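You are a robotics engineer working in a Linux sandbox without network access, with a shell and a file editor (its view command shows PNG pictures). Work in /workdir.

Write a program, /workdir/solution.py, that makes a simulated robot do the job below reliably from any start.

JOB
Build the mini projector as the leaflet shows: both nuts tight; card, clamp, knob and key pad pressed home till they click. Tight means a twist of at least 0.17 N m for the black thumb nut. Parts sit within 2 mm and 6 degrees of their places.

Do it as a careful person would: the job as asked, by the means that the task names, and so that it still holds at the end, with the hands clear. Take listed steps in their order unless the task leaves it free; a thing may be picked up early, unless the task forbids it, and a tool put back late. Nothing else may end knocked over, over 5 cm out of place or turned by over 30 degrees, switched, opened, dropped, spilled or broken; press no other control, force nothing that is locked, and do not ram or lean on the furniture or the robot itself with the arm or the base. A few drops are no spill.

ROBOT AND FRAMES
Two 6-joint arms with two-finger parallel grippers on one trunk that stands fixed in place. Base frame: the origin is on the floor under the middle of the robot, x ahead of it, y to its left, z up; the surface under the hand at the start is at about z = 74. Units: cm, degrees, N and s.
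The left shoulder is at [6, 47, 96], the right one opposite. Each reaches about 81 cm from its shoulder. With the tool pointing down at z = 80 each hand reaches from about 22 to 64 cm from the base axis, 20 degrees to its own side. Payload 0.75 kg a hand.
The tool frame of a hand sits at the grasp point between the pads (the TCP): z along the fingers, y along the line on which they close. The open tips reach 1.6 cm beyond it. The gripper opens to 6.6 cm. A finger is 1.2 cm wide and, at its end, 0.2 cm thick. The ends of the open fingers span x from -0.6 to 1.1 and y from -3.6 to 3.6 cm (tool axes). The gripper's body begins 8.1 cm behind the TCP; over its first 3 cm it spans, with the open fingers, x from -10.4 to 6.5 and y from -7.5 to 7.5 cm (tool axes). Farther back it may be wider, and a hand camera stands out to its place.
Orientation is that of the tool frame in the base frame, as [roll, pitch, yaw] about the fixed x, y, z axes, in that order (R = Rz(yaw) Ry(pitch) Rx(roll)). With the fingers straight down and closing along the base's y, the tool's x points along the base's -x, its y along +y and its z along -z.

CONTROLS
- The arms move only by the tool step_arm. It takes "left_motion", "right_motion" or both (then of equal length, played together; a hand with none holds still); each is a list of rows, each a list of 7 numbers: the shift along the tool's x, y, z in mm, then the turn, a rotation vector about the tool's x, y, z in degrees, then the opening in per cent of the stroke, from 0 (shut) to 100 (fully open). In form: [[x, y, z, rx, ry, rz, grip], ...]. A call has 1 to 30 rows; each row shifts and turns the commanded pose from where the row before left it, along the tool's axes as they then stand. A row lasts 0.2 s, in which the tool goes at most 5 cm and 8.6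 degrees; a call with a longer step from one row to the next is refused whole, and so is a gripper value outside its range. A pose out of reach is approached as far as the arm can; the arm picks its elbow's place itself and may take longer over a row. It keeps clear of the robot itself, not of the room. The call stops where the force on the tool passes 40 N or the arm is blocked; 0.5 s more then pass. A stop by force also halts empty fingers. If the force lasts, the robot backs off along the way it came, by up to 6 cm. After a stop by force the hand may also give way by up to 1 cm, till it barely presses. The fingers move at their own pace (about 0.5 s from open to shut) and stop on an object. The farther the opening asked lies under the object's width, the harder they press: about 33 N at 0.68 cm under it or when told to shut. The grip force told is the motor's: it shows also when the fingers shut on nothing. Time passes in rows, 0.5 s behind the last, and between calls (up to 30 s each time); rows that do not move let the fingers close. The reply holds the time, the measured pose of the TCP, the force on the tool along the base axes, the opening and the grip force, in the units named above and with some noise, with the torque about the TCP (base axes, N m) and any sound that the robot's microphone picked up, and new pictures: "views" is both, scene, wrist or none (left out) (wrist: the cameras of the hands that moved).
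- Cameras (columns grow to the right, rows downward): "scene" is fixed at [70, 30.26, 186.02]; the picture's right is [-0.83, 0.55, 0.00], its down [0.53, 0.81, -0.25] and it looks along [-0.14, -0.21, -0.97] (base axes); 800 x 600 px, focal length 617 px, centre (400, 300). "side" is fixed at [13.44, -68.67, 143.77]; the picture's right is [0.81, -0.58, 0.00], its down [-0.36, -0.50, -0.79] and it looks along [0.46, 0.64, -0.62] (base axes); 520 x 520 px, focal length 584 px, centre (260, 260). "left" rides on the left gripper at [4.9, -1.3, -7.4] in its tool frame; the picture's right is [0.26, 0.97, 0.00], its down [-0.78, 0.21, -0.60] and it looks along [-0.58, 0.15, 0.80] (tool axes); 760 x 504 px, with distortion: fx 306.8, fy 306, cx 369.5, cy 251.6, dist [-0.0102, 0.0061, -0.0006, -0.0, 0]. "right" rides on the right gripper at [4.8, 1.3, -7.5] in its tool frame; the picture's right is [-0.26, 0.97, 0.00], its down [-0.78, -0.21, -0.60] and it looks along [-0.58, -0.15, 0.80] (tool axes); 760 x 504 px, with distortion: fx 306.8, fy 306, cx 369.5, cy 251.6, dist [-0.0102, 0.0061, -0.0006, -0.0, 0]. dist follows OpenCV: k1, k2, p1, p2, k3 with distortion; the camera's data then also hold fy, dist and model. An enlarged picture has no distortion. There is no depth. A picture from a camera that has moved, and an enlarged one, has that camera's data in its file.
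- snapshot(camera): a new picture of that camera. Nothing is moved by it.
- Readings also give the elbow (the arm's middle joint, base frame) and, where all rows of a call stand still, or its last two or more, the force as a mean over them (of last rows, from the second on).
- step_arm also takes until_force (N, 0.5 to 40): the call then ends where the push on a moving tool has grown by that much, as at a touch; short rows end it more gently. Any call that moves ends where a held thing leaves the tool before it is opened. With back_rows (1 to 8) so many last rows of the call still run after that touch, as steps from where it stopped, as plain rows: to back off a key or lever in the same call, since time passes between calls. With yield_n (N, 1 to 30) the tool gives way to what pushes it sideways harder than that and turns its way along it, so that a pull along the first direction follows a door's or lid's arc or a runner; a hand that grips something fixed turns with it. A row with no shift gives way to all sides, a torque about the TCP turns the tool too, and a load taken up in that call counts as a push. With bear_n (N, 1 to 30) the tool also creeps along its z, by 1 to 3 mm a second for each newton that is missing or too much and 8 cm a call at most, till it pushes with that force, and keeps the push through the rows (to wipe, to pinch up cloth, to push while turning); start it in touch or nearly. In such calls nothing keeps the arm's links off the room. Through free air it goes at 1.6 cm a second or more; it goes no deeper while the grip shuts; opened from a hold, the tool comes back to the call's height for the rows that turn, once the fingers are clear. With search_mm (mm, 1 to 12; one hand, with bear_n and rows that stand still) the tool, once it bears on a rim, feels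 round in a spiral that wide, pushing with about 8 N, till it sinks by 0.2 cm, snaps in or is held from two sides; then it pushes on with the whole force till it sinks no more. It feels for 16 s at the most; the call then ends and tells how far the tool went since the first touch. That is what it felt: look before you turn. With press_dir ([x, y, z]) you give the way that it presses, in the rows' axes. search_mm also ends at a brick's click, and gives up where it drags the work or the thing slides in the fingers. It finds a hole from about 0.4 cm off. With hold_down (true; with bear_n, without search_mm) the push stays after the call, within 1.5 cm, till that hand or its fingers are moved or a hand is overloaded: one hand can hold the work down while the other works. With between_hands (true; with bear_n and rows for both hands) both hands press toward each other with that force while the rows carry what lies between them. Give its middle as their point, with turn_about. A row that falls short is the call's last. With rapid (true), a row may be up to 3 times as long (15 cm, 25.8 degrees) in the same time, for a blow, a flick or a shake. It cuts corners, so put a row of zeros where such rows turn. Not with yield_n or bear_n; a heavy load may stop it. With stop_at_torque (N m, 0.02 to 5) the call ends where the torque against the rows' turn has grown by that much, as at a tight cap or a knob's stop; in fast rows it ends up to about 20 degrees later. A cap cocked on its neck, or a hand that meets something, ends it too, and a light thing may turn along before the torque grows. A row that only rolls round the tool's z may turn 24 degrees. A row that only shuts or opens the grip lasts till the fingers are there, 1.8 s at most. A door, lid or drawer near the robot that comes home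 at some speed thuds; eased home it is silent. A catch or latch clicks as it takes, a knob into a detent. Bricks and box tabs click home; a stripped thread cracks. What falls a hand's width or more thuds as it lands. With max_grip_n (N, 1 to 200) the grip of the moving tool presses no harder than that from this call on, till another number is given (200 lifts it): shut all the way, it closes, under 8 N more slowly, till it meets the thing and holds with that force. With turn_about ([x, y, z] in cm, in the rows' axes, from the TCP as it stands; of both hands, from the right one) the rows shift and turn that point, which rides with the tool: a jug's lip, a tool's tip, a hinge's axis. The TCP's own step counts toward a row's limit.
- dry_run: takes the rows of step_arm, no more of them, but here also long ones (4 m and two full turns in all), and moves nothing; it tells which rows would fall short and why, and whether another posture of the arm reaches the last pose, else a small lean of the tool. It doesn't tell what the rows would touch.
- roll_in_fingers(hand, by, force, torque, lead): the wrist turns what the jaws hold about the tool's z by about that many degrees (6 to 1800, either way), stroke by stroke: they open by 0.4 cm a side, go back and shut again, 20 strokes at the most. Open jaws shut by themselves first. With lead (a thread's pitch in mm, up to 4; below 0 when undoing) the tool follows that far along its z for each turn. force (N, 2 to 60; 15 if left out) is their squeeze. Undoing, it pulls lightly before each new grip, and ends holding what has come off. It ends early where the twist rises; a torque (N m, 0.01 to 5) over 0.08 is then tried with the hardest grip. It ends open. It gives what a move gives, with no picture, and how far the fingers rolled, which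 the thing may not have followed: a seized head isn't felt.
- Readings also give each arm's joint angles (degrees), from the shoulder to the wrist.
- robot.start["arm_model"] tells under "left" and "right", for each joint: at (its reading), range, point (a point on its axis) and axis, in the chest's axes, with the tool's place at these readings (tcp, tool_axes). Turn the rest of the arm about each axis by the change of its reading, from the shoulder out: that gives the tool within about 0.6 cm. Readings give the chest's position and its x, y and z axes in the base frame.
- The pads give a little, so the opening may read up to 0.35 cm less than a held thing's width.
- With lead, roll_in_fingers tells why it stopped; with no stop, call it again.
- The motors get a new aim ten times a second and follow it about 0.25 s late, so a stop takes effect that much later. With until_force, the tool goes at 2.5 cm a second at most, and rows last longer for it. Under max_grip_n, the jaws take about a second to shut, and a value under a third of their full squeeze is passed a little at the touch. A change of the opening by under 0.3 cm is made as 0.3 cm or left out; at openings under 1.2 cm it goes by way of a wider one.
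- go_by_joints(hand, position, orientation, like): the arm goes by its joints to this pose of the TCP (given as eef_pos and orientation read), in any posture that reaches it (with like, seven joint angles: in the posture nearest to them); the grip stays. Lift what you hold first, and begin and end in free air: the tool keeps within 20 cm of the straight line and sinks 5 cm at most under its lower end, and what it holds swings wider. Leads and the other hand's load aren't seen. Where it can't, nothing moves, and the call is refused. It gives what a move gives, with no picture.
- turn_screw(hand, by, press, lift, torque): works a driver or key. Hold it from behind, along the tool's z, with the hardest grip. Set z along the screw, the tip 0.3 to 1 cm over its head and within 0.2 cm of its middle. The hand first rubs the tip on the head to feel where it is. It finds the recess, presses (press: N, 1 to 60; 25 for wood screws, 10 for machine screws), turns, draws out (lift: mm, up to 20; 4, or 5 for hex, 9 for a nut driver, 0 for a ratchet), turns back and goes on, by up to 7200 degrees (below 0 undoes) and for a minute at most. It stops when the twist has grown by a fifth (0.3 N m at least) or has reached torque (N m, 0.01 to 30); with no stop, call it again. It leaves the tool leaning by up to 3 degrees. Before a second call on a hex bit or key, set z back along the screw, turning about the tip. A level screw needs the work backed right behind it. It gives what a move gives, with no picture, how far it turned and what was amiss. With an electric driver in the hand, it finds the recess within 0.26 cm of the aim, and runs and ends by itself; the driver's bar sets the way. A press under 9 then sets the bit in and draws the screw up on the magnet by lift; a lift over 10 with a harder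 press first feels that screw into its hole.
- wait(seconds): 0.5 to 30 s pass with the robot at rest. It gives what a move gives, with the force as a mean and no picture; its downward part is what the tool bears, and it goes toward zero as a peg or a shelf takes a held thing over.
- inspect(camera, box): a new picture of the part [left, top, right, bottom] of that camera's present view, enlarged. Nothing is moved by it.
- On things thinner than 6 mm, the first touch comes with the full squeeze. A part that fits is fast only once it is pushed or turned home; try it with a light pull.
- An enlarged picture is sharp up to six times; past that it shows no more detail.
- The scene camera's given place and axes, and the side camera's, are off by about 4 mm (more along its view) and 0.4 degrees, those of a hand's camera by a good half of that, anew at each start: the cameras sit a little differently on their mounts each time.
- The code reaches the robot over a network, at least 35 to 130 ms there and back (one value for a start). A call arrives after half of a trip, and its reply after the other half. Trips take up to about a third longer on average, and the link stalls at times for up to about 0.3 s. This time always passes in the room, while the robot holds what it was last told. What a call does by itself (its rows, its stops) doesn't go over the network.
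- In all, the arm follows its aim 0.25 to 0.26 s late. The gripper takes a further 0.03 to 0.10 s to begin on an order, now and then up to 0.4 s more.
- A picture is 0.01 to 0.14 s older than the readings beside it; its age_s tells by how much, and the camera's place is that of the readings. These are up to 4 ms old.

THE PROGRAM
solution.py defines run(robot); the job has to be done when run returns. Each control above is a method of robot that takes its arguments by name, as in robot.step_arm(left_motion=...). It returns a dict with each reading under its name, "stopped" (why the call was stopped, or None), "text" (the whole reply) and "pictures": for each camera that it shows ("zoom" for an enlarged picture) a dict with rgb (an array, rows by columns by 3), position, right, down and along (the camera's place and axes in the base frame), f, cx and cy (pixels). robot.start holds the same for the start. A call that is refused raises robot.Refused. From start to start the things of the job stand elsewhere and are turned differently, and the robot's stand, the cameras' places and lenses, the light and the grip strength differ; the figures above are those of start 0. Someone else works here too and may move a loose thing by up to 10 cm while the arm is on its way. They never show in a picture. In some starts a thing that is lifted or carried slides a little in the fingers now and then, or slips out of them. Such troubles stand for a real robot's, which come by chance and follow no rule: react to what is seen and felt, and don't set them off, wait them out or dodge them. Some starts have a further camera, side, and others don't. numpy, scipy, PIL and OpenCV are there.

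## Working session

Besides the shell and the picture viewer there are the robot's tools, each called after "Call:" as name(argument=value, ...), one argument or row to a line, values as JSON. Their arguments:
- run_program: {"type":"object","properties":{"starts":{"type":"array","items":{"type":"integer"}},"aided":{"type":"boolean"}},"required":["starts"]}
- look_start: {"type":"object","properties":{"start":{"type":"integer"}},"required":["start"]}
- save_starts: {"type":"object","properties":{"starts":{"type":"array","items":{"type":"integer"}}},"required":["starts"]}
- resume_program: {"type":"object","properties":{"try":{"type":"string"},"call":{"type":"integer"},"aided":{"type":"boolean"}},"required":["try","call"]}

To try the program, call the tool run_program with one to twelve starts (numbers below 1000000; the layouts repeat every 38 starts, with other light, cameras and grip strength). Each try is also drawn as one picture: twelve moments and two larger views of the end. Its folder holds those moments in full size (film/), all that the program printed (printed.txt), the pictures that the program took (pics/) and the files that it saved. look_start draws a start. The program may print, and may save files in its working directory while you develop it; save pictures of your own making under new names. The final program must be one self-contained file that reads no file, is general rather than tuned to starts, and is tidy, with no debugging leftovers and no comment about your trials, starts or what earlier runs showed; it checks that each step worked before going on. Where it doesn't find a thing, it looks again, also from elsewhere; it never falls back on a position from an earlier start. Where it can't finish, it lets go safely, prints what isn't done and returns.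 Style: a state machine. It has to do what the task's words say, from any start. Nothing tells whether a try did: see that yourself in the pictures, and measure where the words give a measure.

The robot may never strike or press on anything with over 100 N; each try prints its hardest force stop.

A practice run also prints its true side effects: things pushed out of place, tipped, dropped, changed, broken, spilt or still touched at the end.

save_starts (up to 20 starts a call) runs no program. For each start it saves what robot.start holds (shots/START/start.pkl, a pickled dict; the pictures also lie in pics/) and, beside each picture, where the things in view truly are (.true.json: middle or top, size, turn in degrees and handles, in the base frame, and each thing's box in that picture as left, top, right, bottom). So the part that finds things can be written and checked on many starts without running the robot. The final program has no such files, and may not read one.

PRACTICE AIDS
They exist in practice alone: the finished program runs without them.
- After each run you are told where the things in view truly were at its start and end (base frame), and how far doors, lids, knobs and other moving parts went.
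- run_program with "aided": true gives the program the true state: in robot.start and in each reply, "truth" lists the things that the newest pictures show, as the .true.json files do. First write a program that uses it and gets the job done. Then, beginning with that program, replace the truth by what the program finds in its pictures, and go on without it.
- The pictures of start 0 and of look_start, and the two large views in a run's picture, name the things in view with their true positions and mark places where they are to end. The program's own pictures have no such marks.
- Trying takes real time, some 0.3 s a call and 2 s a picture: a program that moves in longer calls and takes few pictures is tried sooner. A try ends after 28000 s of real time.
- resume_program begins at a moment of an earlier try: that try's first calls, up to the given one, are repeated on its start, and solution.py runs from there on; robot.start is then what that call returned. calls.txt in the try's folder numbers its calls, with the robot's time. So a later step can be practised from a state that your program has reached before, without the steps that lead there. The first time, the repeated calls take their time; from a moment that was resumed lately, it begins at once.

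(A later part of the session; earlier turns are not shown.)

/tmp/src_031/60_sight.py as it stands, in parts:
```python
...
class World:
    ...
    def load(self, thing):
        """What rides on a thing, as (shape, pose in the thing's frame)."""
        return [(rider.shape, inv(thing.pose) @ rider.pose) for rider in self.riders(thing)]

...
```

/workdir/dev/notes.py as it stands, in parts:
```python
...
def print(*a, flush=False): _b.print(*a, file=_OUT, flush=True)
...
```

```bash
cd /workdir; grep -n "def table_outline" -A32 src/40_vision.py; cat dev/notes.py
```

```text
import pickle, io, os, time as _t, traceback
_N = [0]; _J = [None]; _SERVO = []; _T0 = _t.process_time(); _LOG = []; _VIEWS = []; _CALLS = [0]; _TRUTH = [[]]
_TN = dict(chassis='chassis', lamp='lamp', funnel='funnel', fan='fan', board='board', speaker='speaker', lens='projector lens', cover='cover', card='card', clamp='clamp', nut='nut', mirror='mirror', knob='knob', keypad='key', projector='#')
_TN.update({'white plate': 'grooved', 'orange plate': 'orange', 'blue plate': 'blue'})
import builtins as _b
_OUT = open('log.txt', 'w')
def print(*a, flush=False): _b.print(*a, file=_OUT, flush=True)
def _f(v, n=2): return '[' + ' '.join('%.*f' % (n, x) for x in np.ravel(v)) + ']'
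def _opt(name, default=None): return globals().get('DEV_' + name, default)
class _Proxy:
    def __init__(s, robot, start=None): s._r = robot; s.start = start or robot.start; s.Refused = robot.Refused
    def __getattr__(s, name):
        f = getattr(s._r, name)
        def call(**k):
            r = f(**k); _CALLS[0] += 1
            if 'truth' in r and r.get('pictures'): _TRUTH[0] = r['truth']; _moved(r['truth'])
            if name not in ('inspect', 'snapshot'):
                _LOG.append((_CALLS[0], name, k, {a: b for a, b in r.items() if a not in ('pictures', 'truth')}))
                extra = [l for l in r['text'].split('\n') if not l.startswith(('left_', 'right_', 'clock', 'chest', 'left joints', 'right joints', 'stops so far'))]
                if extra and name != 'go_by_joints': print('   TEXT c%d' % _CALLS[0], ' | '.join(extra)[:500])
            return r
        return call
def _true(t):
    c = [np.array(x['centre']) for x in _TRUTH[0] if _TN.get(t.name, '#') in x['name']]
    return min(c, key=lambda p: np.linalg.norm(p - t.centre)) if c else None
def _ref(s):
    for n, k in KINDS.items():
        if k.shape is s: return n
    for n in ('PALM', 'PLATFORM', 'UPPER_LINK', 'FORE_LINK'):
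        if globals()[n] is s: return n
    return ('jaws', round(2 * np.abs(s.solids[0].points[:, 1]).min(), 2))
def _shot(tag, view, shape, pose):
    _N[0] += 1
    im = (255 * (view.rgb / 255.) ** 0.7).astype(np.uint8); w = _J[0].world
    others = [(s, T) for s, T in w.occluders(view) if s is not shape or gap(T, pose)[0] > 1.5]
    for u in Outline(view, shape, pose, others, 900).uv: cv2.circle(im, (int(round(u[0])), int(round(u[1]))), 1, (255, 0, 0) if 'card' not in tag else (0, 255, 255), -1)
    cv2.putText(im, '%d %s' % (_N[0], tag), (5, 22), 0, 0.8, (255, 255, 0), 2)
    cv2.imwrite('o%03d.jpg' % _N[0], im[..., ::-1]); return _N[0]
class _P(pickle.Pickler):
    def persistent_id(s, o):
        if isinstance(o, _Proxy): return ('robot',)
        if isinstance(o, type) and globals().get(o.__name__) is o: return ('g', o.__name__)
        if isinstance(o, Kind): return ('k', [n for n, k in KINDS.items() if k is o][0])
        if isinstance(o, Shape) and _ref(o) in KINDS: return ('s', _ref(o))
        if isinstance(o, Step): return ('t', [i for i, x in enumerate(LEAFLET_STEPS) if x is o][0])
def _load(path, proxy):
    class U(pickle.Unpickler):
        def persistent_load(s, p): return {'robot': lambda: proxy, 'g': lambda: globals()[p[1]], 'k': lambda: KINDS[p[1]], 's': lambda: KINDS[p[1]].shape, 't': lambda: LEAFLET_STEPS[p[1]]}[p[0]]()
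    return U(open(path, 'rb')).load()
def _flush():
    pickle.dump(_LOG, open('log.pkl', 'wb')); pickle.dump(_VIEWS, open('views.pkl', 'wb'))
def _keep(n, t, v, F):
    if _opt('VIEWS'):
        w = _J[0].world; same = [x for x in _VIEWS if x['id'] == id(v) and x['call'] == _CALLS[0]]
        _VIEWS.append(dict(n=n, id=id(v), call=_CALLS[0], jpg=same[0]['jpg'] if same else cv2.imencode('.jpg', v.rgb, [1, 94, cv2.IMWRITE_JPEG_SAMPLING_FACTOR, 0x111111])[1], f=v.f, centre=v.centre, camera=v.pose, name=t.name, pose=t.pose,
                       parent=type(t.parent).__name__, doubt=w.doubt(v.camera, t, t.shape), fit=F.pose, merit=F.merit, truth=_TRUTH[0], others=[(_ref(s), T) for s, T in w.occluders(v, t)], riders=[(x.name, inv(t.pose) @ x.pose) for x in w.riders(t)]))
_LAST = {}
def _moved(truth):
    job = _J[0]
    for x in truth:
        c = np.array(x['centre']); old = _LAST.setdefault(x['name'], [])
        if old and min(np.linalg.norm(c - o) for o in old) > 0.45 and not (job and job.holding and _TN.get(job.thing.name, '#') in x['name']):
            print('   TRUTH c%d %s %s -> %s tilt %s yaw %s' % (_CALLS[0], x['name'], _f(min(old, key=lambda o: np.linalg.norm(c - o)), 1), _f(c, 1), x.get('tilt'), x.get('yaw')))
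    for name in {x['name'] for x in truth}:
        if not (job and job.holding and _TN.get(job.thing.name, '#') in name): _LAST[name] = [np.array(x['centre']) for x in truth if x['name'] == name] + (_LAST[name][:3] if 'groov' in name else [])
def note(kind, *a):
    if kind != 'servo' and _SERVO: print('   servo', ' '.join(_SERVO)); _SERVO.clear()
    if kind == 'state':
        job = _J[0] = a[0]
        print('%s t=%.0f cpu=%.0f c%d' % (a[1].upper(), max(x.reply['clock'] for x in job.arms.values()), _t.process_time() - _T0, _CALLS[0]), flush=True)
        if a[1] == 'choose' and _opt('SAVE'):
            st = job.robot.start; st = dict(st, pictures={k: dict(v, rgb=np.broadcast_to(np.uint8(0), v['rgb'].shape)) for k, v in st['pictures'].items()})
            for v in st['pictures'].values(): v['shape'] = v.pop('rgb').shape
            for x in job.arms.values(): x.reply = {k: v for k, v in x.reply.items() if k != 'pictures'}
            _P(open('s%d.pkl' % _CALLS[0], 'wb')).dump((job, st, _CALLS[0]))
        if a[1] == 'choose': _flush()
        if job.troubles > _opt('TROUBLES', 99) or _CALLS[0] > _opt('CALLS', 1600) or (job.steps and job.steps[0].name == _opt('UNTIL')): raise SystemExit
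    elif kind == 'measure':
        t, v, F = a; d = offset(t.shape, t.pose, F.pose); w = _J[0].world; tr = _true(t)
        n = _shot('%s %.2f' % (t.name, F.merit), v, t.shape, F.pose)
        print('   see #%d %s %.2f d=%s %s' % (n, t.name, F.merit, _f(d[:3] * 10, 1), _f(d[3:] / DEG, 1)), '' if tr is None else 'err ' + _f(10 * (apply(F.pose, t.shape.centre) - tr), 0))
        _keep(n, t, v, F)
    elif kind == 'fingers': print('   fingers %.2f' % a[2].merit, _f(to_twist(inv(a[0].pose) @ a[2].pose)[:3]))
    elif kind == 'enter': print('   enter %s %.2f' % (a[0], a[3]), _f(a[2].pose[:2, 3], 1), round(heading(a[2].pose)))
    elif kind == 'bench': print('   bench %.1f -> %.1f' % a)
    elif kind == 'servo': _SERVO.append(_f(a[1] * 10, 1))
    elif kind == 'plan':
        print('   plan', a[0].thing.name, ' + '.join('%s w%.1f%s lean%.0f->(%.0f,%.0f)%.0f' % (l.hand, l.grip.width, '~' if l.grip.span > l.grip.width else '', math.acos(min(1, -(a[0].thing.pose @ l.grip.pose)[2, 2])) / DEG, *l.goal[:2, 3], math.acos(min(1, -(l.goal @ l.grip.pose)[2, 2])) / DEG) for l in a[1]))
    elif kind == 'grip': print('   grip %.2f of %.2f f=%s' % (a[0].arm.opening, a[0].leg.grip.width, a[0].arm.reply[a[0].arm.hand + '_gripper_force']))
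    elif kind == 'descend': print('   DOWN h %.2f of %.2f xy%s F%s %s' % (a[1], a[2], _f(a[3][:2] * 10, 1), _f(a[0].arm.force, 0), 'RIM' if a[1] > a[2] - 0.25 else ''))
    elif kind == 'rock': print('   ROCK%d h %.2f -> %.2f xy%s F%s %s' % (a[1], a[2], a[0].height(), _f(a[0].arm.miss(a[0].goal(), a[0].thing.local[:3, 3])[:2] * 10, 1), _f(a[0].arm.force, 0), 'CLICK' if 'snap' in a[0].arm.heard else ''))
    elif kind == 'audit':
        print('   audit %s %d of %d' % (a[0].name, a[1], a[2]))
    elif kind == 'stroke': x = a[0].arm; print('   stroke %.2f twist %.2f z %.2f q6 %.0f open %.2f f %s F%s' % (a[1], x.twist, x.pose[2, 3], x.joints.read[5], x.opening, x.reply[x.hand + '_gripper_force'], _f(x.force, 0)), _f(apply(inv(x.pose) @ a[0].host.pose, a[0].step.seat[:3, 3])), (a[2] or '')[30:70])
    elif kind == 'press': print('   press %d h %.2f F%s %s' % (a[1], a[2], _f(a[0].arm.force, 0), 'CLICK' if 'snap' in a[0].arm.heard else ''))
    elif kind == 'verify':
        t, v, snug, loose, e = a; n = _shot('%s %.2f' % (t.name, loose.merit), v, t.shape, loose.pose); _keep(n, t, v, loose)
        print('   VERIFY #%d %s snug %.2f loose %.2f %s %s' % (n, t.name, snug.merit, loose.merit, _f(e[:3] * 10, 1), _f(e[3:] / DEG, 1)))
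    elif kind == 'seated':
        t = a[0].thing; c = [x for x in _TRUTH[0] if 'chassis' in x['name']]; tr = _true(t)
        if c and tr is not None:
            C = shift(*c[0]['centre'][:2], TABLE) @ turn(2, c[0]['yaw']); e = apply(inv(C), tr) - apply(inv(a[0].chassis.pose), t.centre)
            print('   SEATED %s %s%s' % (t.name, _f(e * 10, 1), ' OFF' if np.abs(e).max() > 0.2 else ''))
    elif kind != 'guess': print('   ' + kind, *[_f(x) if isinstance(x, np.ndarray) else '%.2f' % x if isinstance(x, float) else x for x in a])
def run(robot):
    proxy = _Proxy(robot)
    try:
        if _opt('RESUME'):
            job, proxy.start, _CALLS[0] = _load('/workdir/runs/' + _opt('RESUME'), proxy)
            for v in proxy.start['pictures'].values(): v['rgb'] = np.zeros(v['shape'], np.uint8)
            for t in job.world.things: t.__dict__.setdefault('sought', False)
            job.__dict__.setdefault('turned', None)
            job.survey = lambda: (job.__dict__.pop('survey'), job.choose)[1]; job.survey.__name__ = 'resumed'
        else: job = Job(proxy)
        if _opt('ONLY'): job.steps = [s for s in job.steps if s.name in _opt('ONLY')]
        if _opt('HOOK'): _opt('HOOK')(job)
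        job.run()
    except SystemExit: print('dev stop')
    except Exception: print(traceback.format_exc()[-900:])
    finally: _flush()
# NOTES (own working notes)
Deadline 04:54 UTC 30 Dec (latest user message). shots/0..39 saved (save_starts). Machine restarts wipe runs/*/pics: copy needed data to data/
```

```bash
cd /workdir; sed -n 284,310p src/80_job.py; echo ------; cat src/45_match.py; echo; sed -n '/^class Kind/,$p' src/30_parts.py
```

```text
    def grasp(self):
        """Looks once more from just above the part, sinks round it and shuts the fingers."""
        arm, thing, grip = self.arm, self.thing, self.leg.grip
        pose = thing.pose @ grip.pose
        up = way_out(pose)
        clear = ((apply(thing.pose, thing.shape.vertices) - apply(pose, PINCH)) @ up).max()
        gate = raised(pose, clear, up)
        above = raised(gate, max(2 * RUN_IN, min(lift_for(thing.shape, thing.pose) - clear, arm.pose[2, 3] - gate[2, 3])), up)
        arm.line_up(gate, line(arm.pose, above) * (gap(arm.pose, above)[0] > 1.5) + line(above, raised(gate, 2 * RUN_IN, up)), up=up)
        if self.look(thing, NARROW)[1] or gap(pose, thing.pose @ grip.pose)[0] > 0.6:
            raise Trouble("the %s has moved" % thing.name)
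        pose = thing.pose @ grip.pose
        arm.creep(raised(pose, clear, up), 0.4, 0.5)
        arm.creep(raised(pose, clear, up), -clear, 0.3, until_force=15)
        if np.linalg.norm(arm.miss(pose)[:2]) > 0.25 or not -0.12 < arm.miss(pose)[2] < 0.25:
            arm.settle(pose)
        if np.linalg.norm(arm.miss(pose)) > 0.45:
            raise Trouble("the fingers do not get down to the " + thing.name)
        arm.set_grip(grip.width - 0.9, max_grip_n=200)
        note("grip", self)
        if not max(grip.width - 0.45, 0.15) < arm.opening < grip.span + 0.25:
            raise Trouble("the fingers did not close on the " + thing.name)
        turned = np.clip((grip.span - arm.opening - 0.1) / (grip.span - grip.width), 0, 1) if grip.span > grip.width else 1.0
        thing.attach(arm.tool, arm.pose @ squared(inv(arm.pose) @ thing.pose, grip, turned), IN_HAND * (9 if grip.span > grip.width else 1))
        thing.grip, self.fumbles = grip, 0
        return self.lift

------


# ---------------------------------------------------------------- telling things from the cloth and from each other

def squash(departure):
    """Colour departures pressed into the unit ball, with shade counting for little."""
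    departure = departure * np.array([0.22, 1, 1], np.float32)
    return departure / np.sqrt((departure ** 2).sum(-1, keepdims=True) + 0.09)


def silhouette(view, items, margin=0):
    mask = np.zeros(view.rgb.shape[:2], np.uint8)
    for shape, pose in items:
        local = apply(inv(view.pose) @ pose, shape.vertices)
        uv = np.clip(view.pixels(local), -2e4, 2e4).astype(np.int32)
        for a, b in zip(shape.vertex_start, shape.vertex_start[1:]):
            if local[a:b, 2].min() > 0.3:
                cv2.fillConvexPoly(mask, cv2.convexHull(uv[a:b]), 1)
    return cv2.dilate(mask, np.ones((2 * margin + 1,) * 2, np.uint8)) > 0


def table_outline(view):
    """The corners, in the base frame, of as much of the table as the view shows, and of its strip in the ledge's shade."""
    cloth = (np.linalg.norm(view.departure[..., 1:], axis=2) < 0.16).astype(np.uint8)
    cloth = cv2.morphologyEx(cloth, cv2.MORPH_OPEN, np.ones((7, 7), np.uint8))
    _, labels, stats, _ = cv2.connectedComponentsWithStats(cloth)
    wide = 1 + np.flatnonzero(stats[1:, 4] >= 0.15 * stats[1:, 4].max(initial=1))
    rows, columns = np.nonzero(np.isin(labels, wide)[::2, ::2])
    points = view.on_plane(2.0 * np.c_[columns, rows], TABLE)[:, :2]
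    points = points[np.abs(points - (50, 0)).max(1) < 80]
    return np.vstack([points, points[points[:, 0] < LEDGE_FRONT + 8] * (0, 1) + (LEDGE_FRONT - 3, 0)])


def pixel_grid(low, high):
    return np.stack(np.meshgrid(np.arange(low[0], high[0]), np.arange(low[1], high[1])), -1).astype(float)


class Matcher:
    """Slides drawings of posed shapes over the free part of a view."""

    def __init__(self, view, free):
        self.view, self.pad = view, int(view.size.max() // 3)
        self.seen = squash(view.departure) * free[..., None]
        signal = np.dstack([2 * self.seen, -1.0 * free]).astype(np.float32)
        self.signal = np.pad(signal, ((self.pad,) * 2, (self.pad,) * 2, (0, 0)))

    def slide(self, parts, pose, reach):
        """The best pose within reach (pixels) and how much of the picture the parts explain there."""
        view, items = self.view, [(shape, pose @ T) for shape, T in parts]
        corners = np.vstack([view.project(apply(T, shape.vertices)) for shape, T in items])
        low = np.maximum(np.floor(corners.min(0)).astype(int), reach - self.pad)
        high = np.minimum(np.ceil(corners.max(0)).astype(int) + 1, view.size + self.pad - reach)
        if (high <= low).any():
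            return 0.0, pose
        grid = pixel_grid(low, high)
        drawing = squash(tone(cast(view, items, grid.reshape(-1, 2))[3]) - tone(CLOTH)).reshape(grid.shape[:2] + (3,))
        drawing = np.dstack([drawing, (drawing ** 2).sum(2)]).astype(np.float32)
        (left, top), (right, bottom) = low + self.pad - reach, high + self.pad + reach
        _, gain, _, step = cv2.minMaxLoc(cv2.matchTemplate(self.signal[top:bottom, left:right], drawing, cv2.TM_CCORR))
        centre = apply(pose, parts[0][0].centre)
        return gain, shift(*view.on_plane(view.project(centre) + step - reach, centre[2]) - centre) @ pose


def likeness(view, shape, pose, others):
    """How well the picture's colours agree with the shape's, from 0 to 1."""
    corners = view.project(apply(pose, shape.vertices))
    uv = np.random.default_rng(0).uniform(corners.min(0), corners.max(0), (900, 2))
    uv = uv[view.inside(uv)]
    owner, _, _, colour = cast(view, [(shape, pose)] + others, uv)
    columns, rows = np.round(uv[owner == 0]).astype(int).T
    if len(rows) < 10:
        return 0.0
    error = squash(view.departure[rows, columns]) - squash(tone(colour[owner == 0]) - tone(CLOTH))
    return float(np.exp(-(error ** 2).sum(1) / 0.25).mean())

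class Kind:
    """A sort of thing. Twins are the turns that leave it the same, pinches are (closing axis, middle, width, cost),
    usual counts the sides it is met lying on, and sites are the (kind, pose) places of a holder."""

    def __init__(self, solids, twins=(np.eye(4),), pinches=(), usual=1, sites=(), spacing=0.12):
        self.shape, self.twins, self.pinches, self.usual, self.sites = Shape(solids, spacing), twins, pinches, usual, sites
        self.large, self.lopsided, self.rests = self.shape.radius > 8, twins is not HALF_TURN and twins is not ROUND, []
        self.marks = np.mean([apply(twin, self.shape.vertices) for twin in twins[:1 if len(twins) < 3 else None]], 0)
        for side in SIDES[:1] if self.large or sites else SIDES:
            if not any(np.allclose((side @ twin)[2, :3], rest[2, :3]) for twin in twins for rest in self.rests):
                centre, lowest = apply(side, self.shape.centre), apply(side, self.shape.vertices)[:, 2].min()
                self.rests.append(shift(-centre[0], -centre[1], TABLE - lowest) @ side)

    def alike(self, A, B, within):
        """Whether the thing fills the same room at two poses, to within this much (cm)."""
        return any(np.linalg.norm(apply(A @ twin, self.marks) - apply(B, self.marks), axis=1).mean() < within for twin in self.twins)


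def plate_kind(rim, pane, half=2.5):
    return Kind(plate(rim, pane, half), HALF_TURN, [(1, (0, 0, 3.4), 2 * half, 0), (0, (0, 0, 3.7), 0.7, 0.6),
                                                    (1, (0, 0, 2.2), 2 * half, 1.0), (2, (0, 0, 2.2), 4.4, 1.5)])


def block_pinches(x, y, z, height):
    return [(0, (0, 0, height), x, 0), (1, (0, 0, height), y, 0), (2, (0, 0, z / 2), z, 1.0)]


KINDS = {
    "leaflet": Kind(leaflet(), spacing=0.4),
    "cover": Kind(cover(), pinches=[(1, (0, 0, 6.2), 1.28, 0)]),
    "chassis": Kind(chassis(), pinches=[(1, (-0.3, -0.04, 1.55), 0.815, 0), (0, (-0.3, -0.25, 1.75), 5.6, 0.8)]),
    "projector": Kind(projector()),
    "rack": Kind(rack(), sites=[(name, shift(x, 0, 0.6)) for name, x in (
        ("blue plate", -10), ("white plate", -6), ("mirror", -2), ("orange plate", 2), ("white plate", 6))]),
    "stand": Kind(card_stand(), HALF_TURN, sites=[("card", shift(z=0.5))]),
    "cradle": Kind(cradle(), sites=[("lens", shift(z=0.67))]),
    "board": Kind(board(), pinches=[(0, (0, -0.7, 1.0), 2.0, 0), (1, (0, -0.7, 1.3), 1.6, 0.3), (0, (0, -0.7, 0.2), 4.8, 1.5),
                                    (2, (0, -0.7, 1.0), 2.0, 1.5), (0, (-0.4, 1.2, 0.75), 2.77, 1.5)]),
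    "speaker": Kind(speaker(), HALF_TURN, block_pinches(2.2, 3.0, 2.2, 1.3)),
    "card": Kind(card(), HALF_TURN, [(0, (0, 0, 1.8), 2.2, 0), (1, (0, 0, 1.8), 0.6, 0.3), (2, (0, 0, 1.3), 2.6, 1.0)]),
    "funnel": Kind(funnel(), pinches=[(1, (1.0, 0, 3.2), 4.96, 0), (0, (0, 0, 2.5), 2.59, 0.8), (2, (1.0, 0, 2.2), 4.4, 1.5)]),
    "lamp": Kind(lamp(), pinches=[(1, (0, 0, 3.3), 4.98, 0), (0, (-0.05, 0, 3.6), 1.9, 0.4), (2, (0, 0, 2.2), 4.4, 1.5)]),
    "orange plate": plate_kind((225, 130, 50), (115, 115, 105)),
    "white plate": plate_kind((215, 212, 205), (150, 140, 145)),
    "blue plate": plate_kind((55, 85, 175), (65, 45, 55)),
    "mirror": plate_kind((65, 150, 80), (160, 130, 135), 2.8),
    "fan": Kind(fan(), HALF_TURN, [(1, (0, 0, 3.0), 4.0, 0), (0, (0, 0, 3.3), 1.2, 0.5), (2, (0, 0, 2.0), 4.0, 1.0)]),
    "lens": Kind(lens(), [shift(z=1.75) @ turn(1, angle) @ shift(z=-1.75) for angle in range(0, 360, 20)],
                 [(0, (0, -1.0, 1.45), 3.0, 0), (0, (0, 1.9, 1.45), 3.0, 0.6), (0, (0, 2.7, 1.5), 3.0, 1.5), (0, (0, -2.6, 1.5), 3.5, 1.2)]),
    "clamp": Kind(clamp(), HALF_TURN, [(0, (0, 0, 3.9), 4.8, 0), (1, (0, 0, 4.35), 1.2, 0.4), (2, (0, 0, 4.5), 0.6, 0.8),
                                       (0, (0, 0, 1.0), 4.8, 2.0)] + [
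        (0, (x, 0, z), 0.6, 1.5) for x in (2.1, -2.1) for z in (0.8, 2.8)], usual=2),
    "nut": Kind(nut(), ROUND, [(0, (0, 0, 0.7), 2.2, 0), (2, (0.7, 0, 0.8), 0.8, 1.5)]),
    "keypad": Kind(keypad(), HALF_TURN, block_pinches(3.8, 1.82, 1.45, 0.9)),
    "knob": Kind(knob(), ROUND, [(0, (0, 0, 0.6), 2.72, 0), (2, (0, 0, 0.7), 1.4, 1.5)]),
}
PAIRS = ("white plate", "nut")


Step = collections.namedtuple("Step", "name host seat depth finish")


def step(name, x, y, z, depth, finish=None, yaw=0, host="chassis"):
    """A part's seat in its host's frame, and how far it slides down its guides."""
    return Step(name, host, shift(x, y, z) @ turn(2, yaw), depth, finish)


LEAFLET_STEPS = (
    step("board", -2.9, -3.5, 1.3, 0.8),
    step("speaker", 1.3, -3.5, FLOOR, 0.7),
    step("card", -0.4, 1.1, 0.19, 0.72, "click", host="board"),
    step("funnel", -4.74, 2.4, FLOOR, 0.7),
    step("lamp", -7.7, 2.4, FLOOR, 1.0),
    step("orange plate", -1.0, 2.4, FLOOR, 1.6),
    step("white plate", -2.4, 2.4, FLOOR, 1.6),
    step("white plate", 1.8, 2.4, FLOOR, 1.6),
    step("blue plate", 0.4, 2.4, FLOOR, 1.6),
    step("fan", -6.6, -3.3, FLOOR, 1.2),
    step("mirror", 5.8, 2.4, FLOOR, 1.6, yaw=45),
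    step("lens", 5.8, -4.69, 1.63, 1.3),
    step("clamp", 5.8, -2.1, FLOOR, 0.9, "click"),
    step("cover", 0, 0, RIM, 1.2),
    step("nut", *POSTS[0], RIM + LID, 1.0, "screw", host="projector"),
    step("nut", *POSTS[1], RIM + LID, 1.0, "screw", host="projector"),
    step("keypad", -3.0, 3.9, RIM + LID, 0.5, "click", host="projector"),
    step("knob", 5.8, -3.4, RIM + LID, 0.9, "click", host="projector"),
)
```

```bash
cd /workdir; cat dev/ed.py dev/rep.py dev/ld.py; cat src/50_belief.py; ls runs | tail -30; ls shots | wc -l
```

```text
def sub(path, old, new, count=1):
    path='/workdir/src/'+[f for f in __import__('os').listdir('/workdir/src') if f.startswith(str(path))][0] if isinstance(path,int) else path
    s=open(path).read()
    assert old in s, (path, old[:70])
    open(path,'w').write(s.replace(old,new,count))
def between(path, start, end, new):
    path='/workdir/src/'+[f for f in __import__('os').listdir('/workdir/src') if f.startswith(str(path))][0] if isinstance(path,int) else path
    s=open(path).read()
    a=s.index(start); b=s.index(end,a+1) if end else len(s)
    open(path,'w').write(s[:a]+new+s[b:])
import sys,re,glob
def brief(path):
    out=[];cur=''
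    for l in open(path):
        l=l.rstrip(); s=l.strip()
        if s.startswith('plan'):
            p=s.split(); name=' '.join(p[1:p.index('left' if 'left' in p and ('right' not in p or p.index('left')<p.index('right')) else 'right')])
            tag=name[:6]+('*' if ' + ' in s else '')
            if not out or out[-1]!='\t'+tag: out.append('\t'+tag)
        elif s.startswith('DOWN'): out.append('R' if 'RIM' in s else 'in')
        elif s.startswith('ROCK'): out.append('k%s:%s'%(s[4],s.split()[4]))
        elif s.startswith('stroke'):
            p=s.split()
            if out and out[-1].startswith('n='): out.pop()
            out.append('n=%d/%s'%(float(p[1]),p[3]))
        elif s.startswith('SEATED') and 'OFF' in s: out.append('(%s)'%s[7:])
        elif s.startswith('press 0'): out.append('p%s%s'%(s.split()[3],'C' if 'CLICK' in s else ''))
        elif s.startswith('PUSH_HOME'): out.append('PUSH')
        elif s.startswith('VERIFY #'): p=s.split(); i=p.index('snug'); out.append('v%s/%s'%(p[i+1][1:],p[i+3][1:]))
        elif s.startswith('TEXT') and ('stopped' in s and 'torque grew' not in s or 'heard' in s and 'snap' not in s): out.append('{%s}'%re.sub(r'TEXT |stopped in row \d+ |; the commanded.*','',s)[:70])
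        elif s.startswith('TEXT') and 'snap' in s: out.append('snap')
        elif s.startswith(('SURVEY','SWEEP','LET_GO','HUNT','EXAMINE')): out.append(s.split()[0])
        elif not l.startswith(' ') and not re.match(r'[A-Z_]+ t=',l): out.append('<<%s>>'%s[:110])
    return ' '.join(out).replace('\t','| ')
for d in sorted(glob.glob('/workdir/runs/%s_start*'%sys.argv[1]),key=lambda d:int(d.split('start')[-1])):
    if len(sys.argv)>2 and d.split('start')[-1] not in sys.argv[2:]: continue
    print(d.split('/')[-1],brief(d+'/log.txt'),'\n')
# load a saved job state: job=state('031_start18', call=None)
import sys,glob,re,types,os,numpy as np
src=''.join(open(f).read() for f in sorted(glob.glob('/workdir/src/[1-9]*.py')))+open('/workdir/dev/notes.py').read().replace("_OUT = open('log.txt', 'w')","_OUT = __import__('sys').stdout")
import __main__
exec(compile(src,'solution','exec'),__main__.__dict__)
G=__main__.__dict__
def state(run,call=None):
    fs=sorted(glob.glob('/workdir/runs/%s/s*.pkl'%run),key=lambda f:int(re.findall(r's(\d+)\.pkl',f)[0]))
    f=[x for x in fs if call is None or int(re.findall(r's(\d+)\.pkl',x)[0])<=call][-1]
    proxy=G['_Proxy'](types.SimpleNamespace(start={},Refused=KeyError))
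    job,proxy.start,c=G['_load'](f,proxy); G['_J'][0]=job; print('state',c)
    for v in proxy.start['pictures'].values(): v['rgb']=np.zeros(v['shape'],np.uint8)
    return job


# ---------------------------------------------------------------- one Kalman filter for arms, cameras and things

class Belief:
    """The joint uncertainty of all frames, six error terms each."""

    def __init__(self):
        self.frames, self.cov = [], np.zeros((0, 0))

    def enrol(self, frame):
        self.frames.append(frame)
        self.cov = np.pad(self.cov, (0, 6))
        return slice(len(self.cov) - 6, len(self.cov))

    def update(self, H, innovation, noise):
        gain = np.linalg.solve(H @ self.cov @ H.T + noise, H @ self.cov).T
        self.cov -= gain @ H @ self.cov
        self.cov = (self.cov + self.cov.T) / 2
        change = gain @ innovation
        for frame in self.frames:
            frame.correct(change[frame.slot])


class Frame:
    """A pose relative to a parent frame. Its errors are a shift and a turn in the parent's axes."""

    def __init__(self, belief, parent, local, cov):
        self.belief, self.parent, self.local = belief, parent, local
        self.slot = belief.enrol(self)
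        self.loosen(cov)

    @property
    def pose(self):
        return self.parent.pose @ self.local if self.parent else self.local

    def attach(self, parent, pose, cov):
        self.parent, self.local = parent, inv(parent.pose) @ pose if parent else pose
        self.fade(0.0, cov)

    def loosen(self, cov):
        self.belief.cov[self.slot, self.slot] += cov

    def fade(self, keep, cov):
        self.belief.cov[self.slot] *= keep
        self.belief.cov[:, self.slot] *= keep
        self.loosen((1 - keep ** 2) * cov)

    def correct(self, change):
        origin = self.local[:3, 3]
        self.local = shift(*origin) @ from_twist(change) @ shift(*-origin) @ self.local

    def sway(self):
        """The twist about the base origin that each error term gives this frame."""
        H = self.parent.sway() if self.parent else np.zeros((6, len(self.belief.cov)))
        H[:, self.slot] += adjoint((self.parent.pose if self.parent else np.eye(4)) @ shift(*self.local[:3, 3]))
        return H

    def rides_on(self, other):
        return self.parent is not None and (self.parent is other or self.parent.rides_on(other))


class Joints(Frame):
    """An arm's tool as its joints place it. Its errors are the offsets of the joint readings."""

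    BENDING = np.array([0.0, 0.0, 0.05, 0.35, 0.4, 0.0])

    def __init__(self, belief, hand):
        super().__init__(belief, None, np.eye(4), np.diag(np.square(np.array([0.9, 0.6, 0.7, 1.6, 1.0, 1.4]) * DEG)))
        self.hand, self.offsets, self.read, self.bend = hand, np.zeros(6), np.zeros(6), np.zeros(6)

    def take(self, read):
        self.read, self.bend = read, self.BENDING * gravity_torques(self.hand, read)
        self.correct(np.zeros(6))

    def correct(self, change):
        self.offsets = self.offsets + change / DEG
        self.local = forward(self.hand, self.read + self.offsets + self.bend)

    def sway(self):
        H = np.zeros((6, len(self.belief.cov)))
        H[:, self.slot] = adjoint(shift(*self.local[:3, 3])) @ jacobian(self.hand, self.read + self.offsets)
        return H
023_start8
023_start9
024_start0
025_start0
026_start0
027_start0
028_start0
029_start3
030_start0
030_start1
030_start10
030_start2
030_start3
030_start4
030_start5
030_start7
030_start8
030_start9
031_start1
031_start10
031_start11
031_start12
031_start13
031_start14
031_start17
031_start18
031_start20
031_start25
031_start5
031_start6
40
```

```bash
cd /workdir; export OMP_NUM_THREADS=1; grep -n "PLAN\|plan\|blocked\|reach\|LIFT\|grip " runs/031_start13/log.txt | head -40; grep -n "blocked" -B8 -A6 runs/031_start6/log.txt | cut -c1-220 | head -90
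```

```text
21:   plan funnel left w5.0 lean0->(36,20)0
32:   plan funnel left w5.0 lean0->(36,20)0
39:   grip 4.90 of 4.96 f=29.7
40:LIFT t=44 cpu=13 c35
47:   plan clamp right w4.8 lean12->(35,-18)12
59:   plan clamp right w4.8 lean12->(39,-18)12
68:   grip 4.73 of 4.80 f=25.2
69:LIFT t=91 cpu=14 c61
76:   plan chassis right w0.8 lean25->(38,-0)25
84:   grip 0.79 of 0.81 f=30.0
85:LIFT t=127 cpu=15 c80
86:   TEXT c81 stopped in row 9 (right hand): the arm was blocked; the commanded pose is now the measured one
87:lift: the right arm stopped in row 9 (right hand): the arm was blocked; the commanded pose is now the measured one
89:   TEXT c83 stopped in row 6 (right hand): the arm was blocked; the commanded pose is now the measured one
90:recover: the right arm stopped in row 6 (right hand): the arm was blocked; the commanded pose is now the measured one
93:   plan chassis right w0.8 lean17->(38,-0)25
94:choose: a pose is out of reach
96:recover: a pose is out of reach
98:recover: a pose is out of reach
100:recover: a pose is out of reach
102:recover: a pose is out of reach
104:recover: a pose is out of reach
106:recover: a pose is out of reach
108:recover: a pose is out of reach
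110:recover: a pose is out of reach
73-   TRUTH c77 yellow lens clamp [38.3 -4.6 74.6] -> [35.3 -16.7 74.6] tilt 90 yaw -1.0
74-   see #14 chassis 0.63 d=[0.1 0.2 -0.3] [0.1 -0.1 -0.1] err [3 6 0]
75-GRASP t=137 cpu=15 c78
76-   servo [-0.1 2.2 -3.1]
77-   see #15 chassis 0.63 d=[-0.1 0.0 -0.1] [0.1 -0.0 -0.1] err [3 6 1]
78-   servo [0.3 -0.6 1.4] [-0.2 0.4 -0.6]
79-   grip 0.79 of 0.81 f=32.9
80-LIFT t=146 cpu=15 c83
81:   TEXT c84 stopped in row 9 (left hand): the arm was blocked; the commanded pose is now the measured one
82:lift: the left arm stopped in row 9 (left hand): the arm was blocked; the commanded pose is now the measured one
83-RECOVER t=148 cpu=15 c84
84:   TEXT c86 stopped in row 6 (left hand): the arm was blocked; the commanded pose is now the measured one
85:recover: the left arm stopped in row 6 (left hand): the arm was blocked; the commanded pose is now the measured one
86-RECOVER t=151 cpu=15 c86
87-CHOOSE t=154 cpu=15 c88
88-   plan chassis left w0.8 lean18->(38,4)25
89-CARRY t=154 cpu=15 c89
90-   see #16 chassis 0.65 d=[-0.1 -0.1 -0.5] [-1.0 -0.2 0.2] err [3 5 -1]
91-SET_DOWN t=157 cpu=16 c93
```

```bash
cd /workdir; cat dev/lg.py; python3 - <<'E'
import pickle,numpy as np
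for run in ('031_start13','031_start6'):
    L=pickle.load(open('runs/%s/log.pkl'%run,'rb'))
    for i,(c,n,k,r) in enumerate(L):
        if r['stopped'] and 'block' in r['stopped']:
            for c,n,k,r in L[i-1:i+3]:
                h='left' if 'left_motion' in k or k.get('hand')=='left' else 'right'
                rows=k.get(h+'_motion',[])
                print(run,c,n,h,len(rows),np.round(np.sum(rows,0)[:6],0) if len(rows) else '',r[h+'_eef_pos'],r[h+'_joint angles'],r[h+'_contact_force'],(r['stopped'] or '')[:100])
            print()
E
```

```text
import sys,re
# lg.py RUN name [nth] [max]: log lines from the nth 'plan name' on, until the plan of another thing
L=open('/workdir/runs/%s/log.txt'%sys.argv[1]).read().split('\n'); name=sys.argv[2]; n=int(sys.argv[3]) if len(sys.argv)>3 else 0; mx=int(sys.argv[4]) if len(sys.argv)>4 else 60
idx=[i for i,l in enumerate(L) if l.strip().startswith('plan '+name)]
out=[]
for l in L[idx[n]:]:
    if l.strip().startswith('plan') and not l.strip().startswith('plan '+name): break
    m=re.match(r'([A-Z_]+) t=(\d+) cpu=\d+ (c\d+)',l)
    if m: out.append(m.group(1)+' '+m.group(3)); continue
    s=l.strip()[:170]
    if out and re.fullmatch(r'[A-Z_]+ c\d+',out[-1]): out[-1]+=' '+s
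    else: out.append(' '+s)
print('\n'.join(out[:mx]))
031_start13 80 step_arm right 2 [0. 0. 0. 0. 0. 0.] [51.73, -3.17, 76.71] [49.7, 64.2, 0.0, 42.7, -22.2, 60.6, -126.3] [-1.5, -1.9, 7.3] 
031_start13 81 step_arm right 9 [  51.    1. -103.    1.    1.    1.] [50.41, -4.39, 78.2] [49.8, 64.3, 0.0, 38.5, -19.9, 71.1, -130.4] [-1.6, -2.0, -5.1] stopped in row 9 (right hand): the arm was blocked; the commanded pose is now the measured one
031_start13 82 step_arm right 2 [0. 0. 0. 0. 0. 0.] [50.39, -4.41, 78.07] [49.8, 64.4, 0.0, 38.5, -19.8, 71.1, -130.4] [-1.6, -1.5, -4.5] 
031_start13 83 step_arm right 6 [  36.    9. -104.    1.    1.    0.] [49.46, -5.35, 79.65] [49.8, 65.1, 0.0, 33.8, -18.8, 80.1, -133.9] [0.5, -0.1, -4.8] stopped in row 6 (right hand): the arm was blocked; the commanded pose is now the measured one

031_start13 82 step_arm right 2 [0. 0. 0. 0. 0. 0.] [50.39, -4.41, 78.07] [49.8, 64.4, 0.0, 38.5, -19.8, 71.1, -130.4] [-1.6, -1.5, -4.5] 
031_start13 83 step_arm right 6 [  36.    9. -104.    1.    1.    0.] [49.46, -5.35, 79.65] [49.8, 65.1, 0.0, 33.8, -18.8, 80.1, -133.9] [0.5, -0.1, -4.8] stopped in row 6 (right hand): the arm was blocked; the commanded pose is now the measured one
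031_start13 84 step_arm right 2 [0. 0. 0. 0. 0. 0.] [49.44, -5.37, 79.59] [49.8, 65.1, 0.0, 33.8, -18.8, 80.1, -133.9] [-0.6, -1.0, -5.6] 
031_start13 85 step_arm right 6 [ 21.  15. -88.   1.   0.  -0.] [48.84, -5.9, 82.98] [49.8, 67.0, 0.0, 23.6, -18.2, 92.0, -137.6] [9.1, 11.1, -9.0] 

031_start6 83 step_arm left 2 [0. 0. 0. 0. 0. 0.] [51.37, 1.48, 76.9] [39.0, 64.0, 0.0, 43.5, 24.0, 57.1, 120.1] [0.8, -0.3, 2.6] 
031_start6 84 step_arm left 9 [ 54.  -4. -97.   2.   1.   1.] [49.88, 2.65, 78.21] [39.2, 62.7, 0.0, 42.3, 21.6, 65.4, 124.0] [1.0, -0.9, -4.7] stopped in row 9 (left hand): the arm was blocked; the commanded pose is now the measured one
031_start6 85 step_arm left 2 [0. 0. 0. 0. 0. 0.] [49.84, 2.68, 78.12] [39.2, 62.8, 0.0, 42.4, 21.6, 65.3, 124.0] [0.4, -0.9, -4.5] 
031_start6 86 step_arm left 6 [ 46.   7. -99.   1.   1.   1.] [48.8, 3.62, 79.62] [39.2, 62.6, 0.0, 39.3, 20.2, 73.6, 127.5] [0.7, -1.2, -4.7] stopped in row 6 (left hand): the arm was blocked; the commanded pose is now the measured one

031_start6 85 step_arm left 2 [0. 0. 0. 0. 0. 0.] [49.84, 2.68, 78.12] [39.2, 62.8, 0.0, 42.4, 21.6, 65.3, 124.0] [0.4, -0.9, -4.5] 
031_start6 86 step_arm left 6 [ 46.   7. -99.   1.   1.   1.] [48.8, 3.62, 79.62] [39.2, 62.6, 0.0, 39.3, 20.2, 73.6, 127.5] [0.7, -1.2, -4.7] stopped in row 6 (left hand): the arm was blocked; the commanded pose is now the measured one
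031_start6 87 step_arm left 2 [0. 0. 0. 0. 0. 0.] [48.8, 3.62, 79.59] [39.2, 62.6, 0.0, 39.3, 20.2, 73.5, 127.5] [0.5, 0.3, -4.3] 
031_start6 88 step_arm left 6 [ 38.  14. -98.   1.   1.   1.] [48.59, 3.78, 87.49] [39.2, 58.5, 0.0, 32.0, 19.4, 84.9, 131.6] [0.6, -0.3, -6.4] 
```

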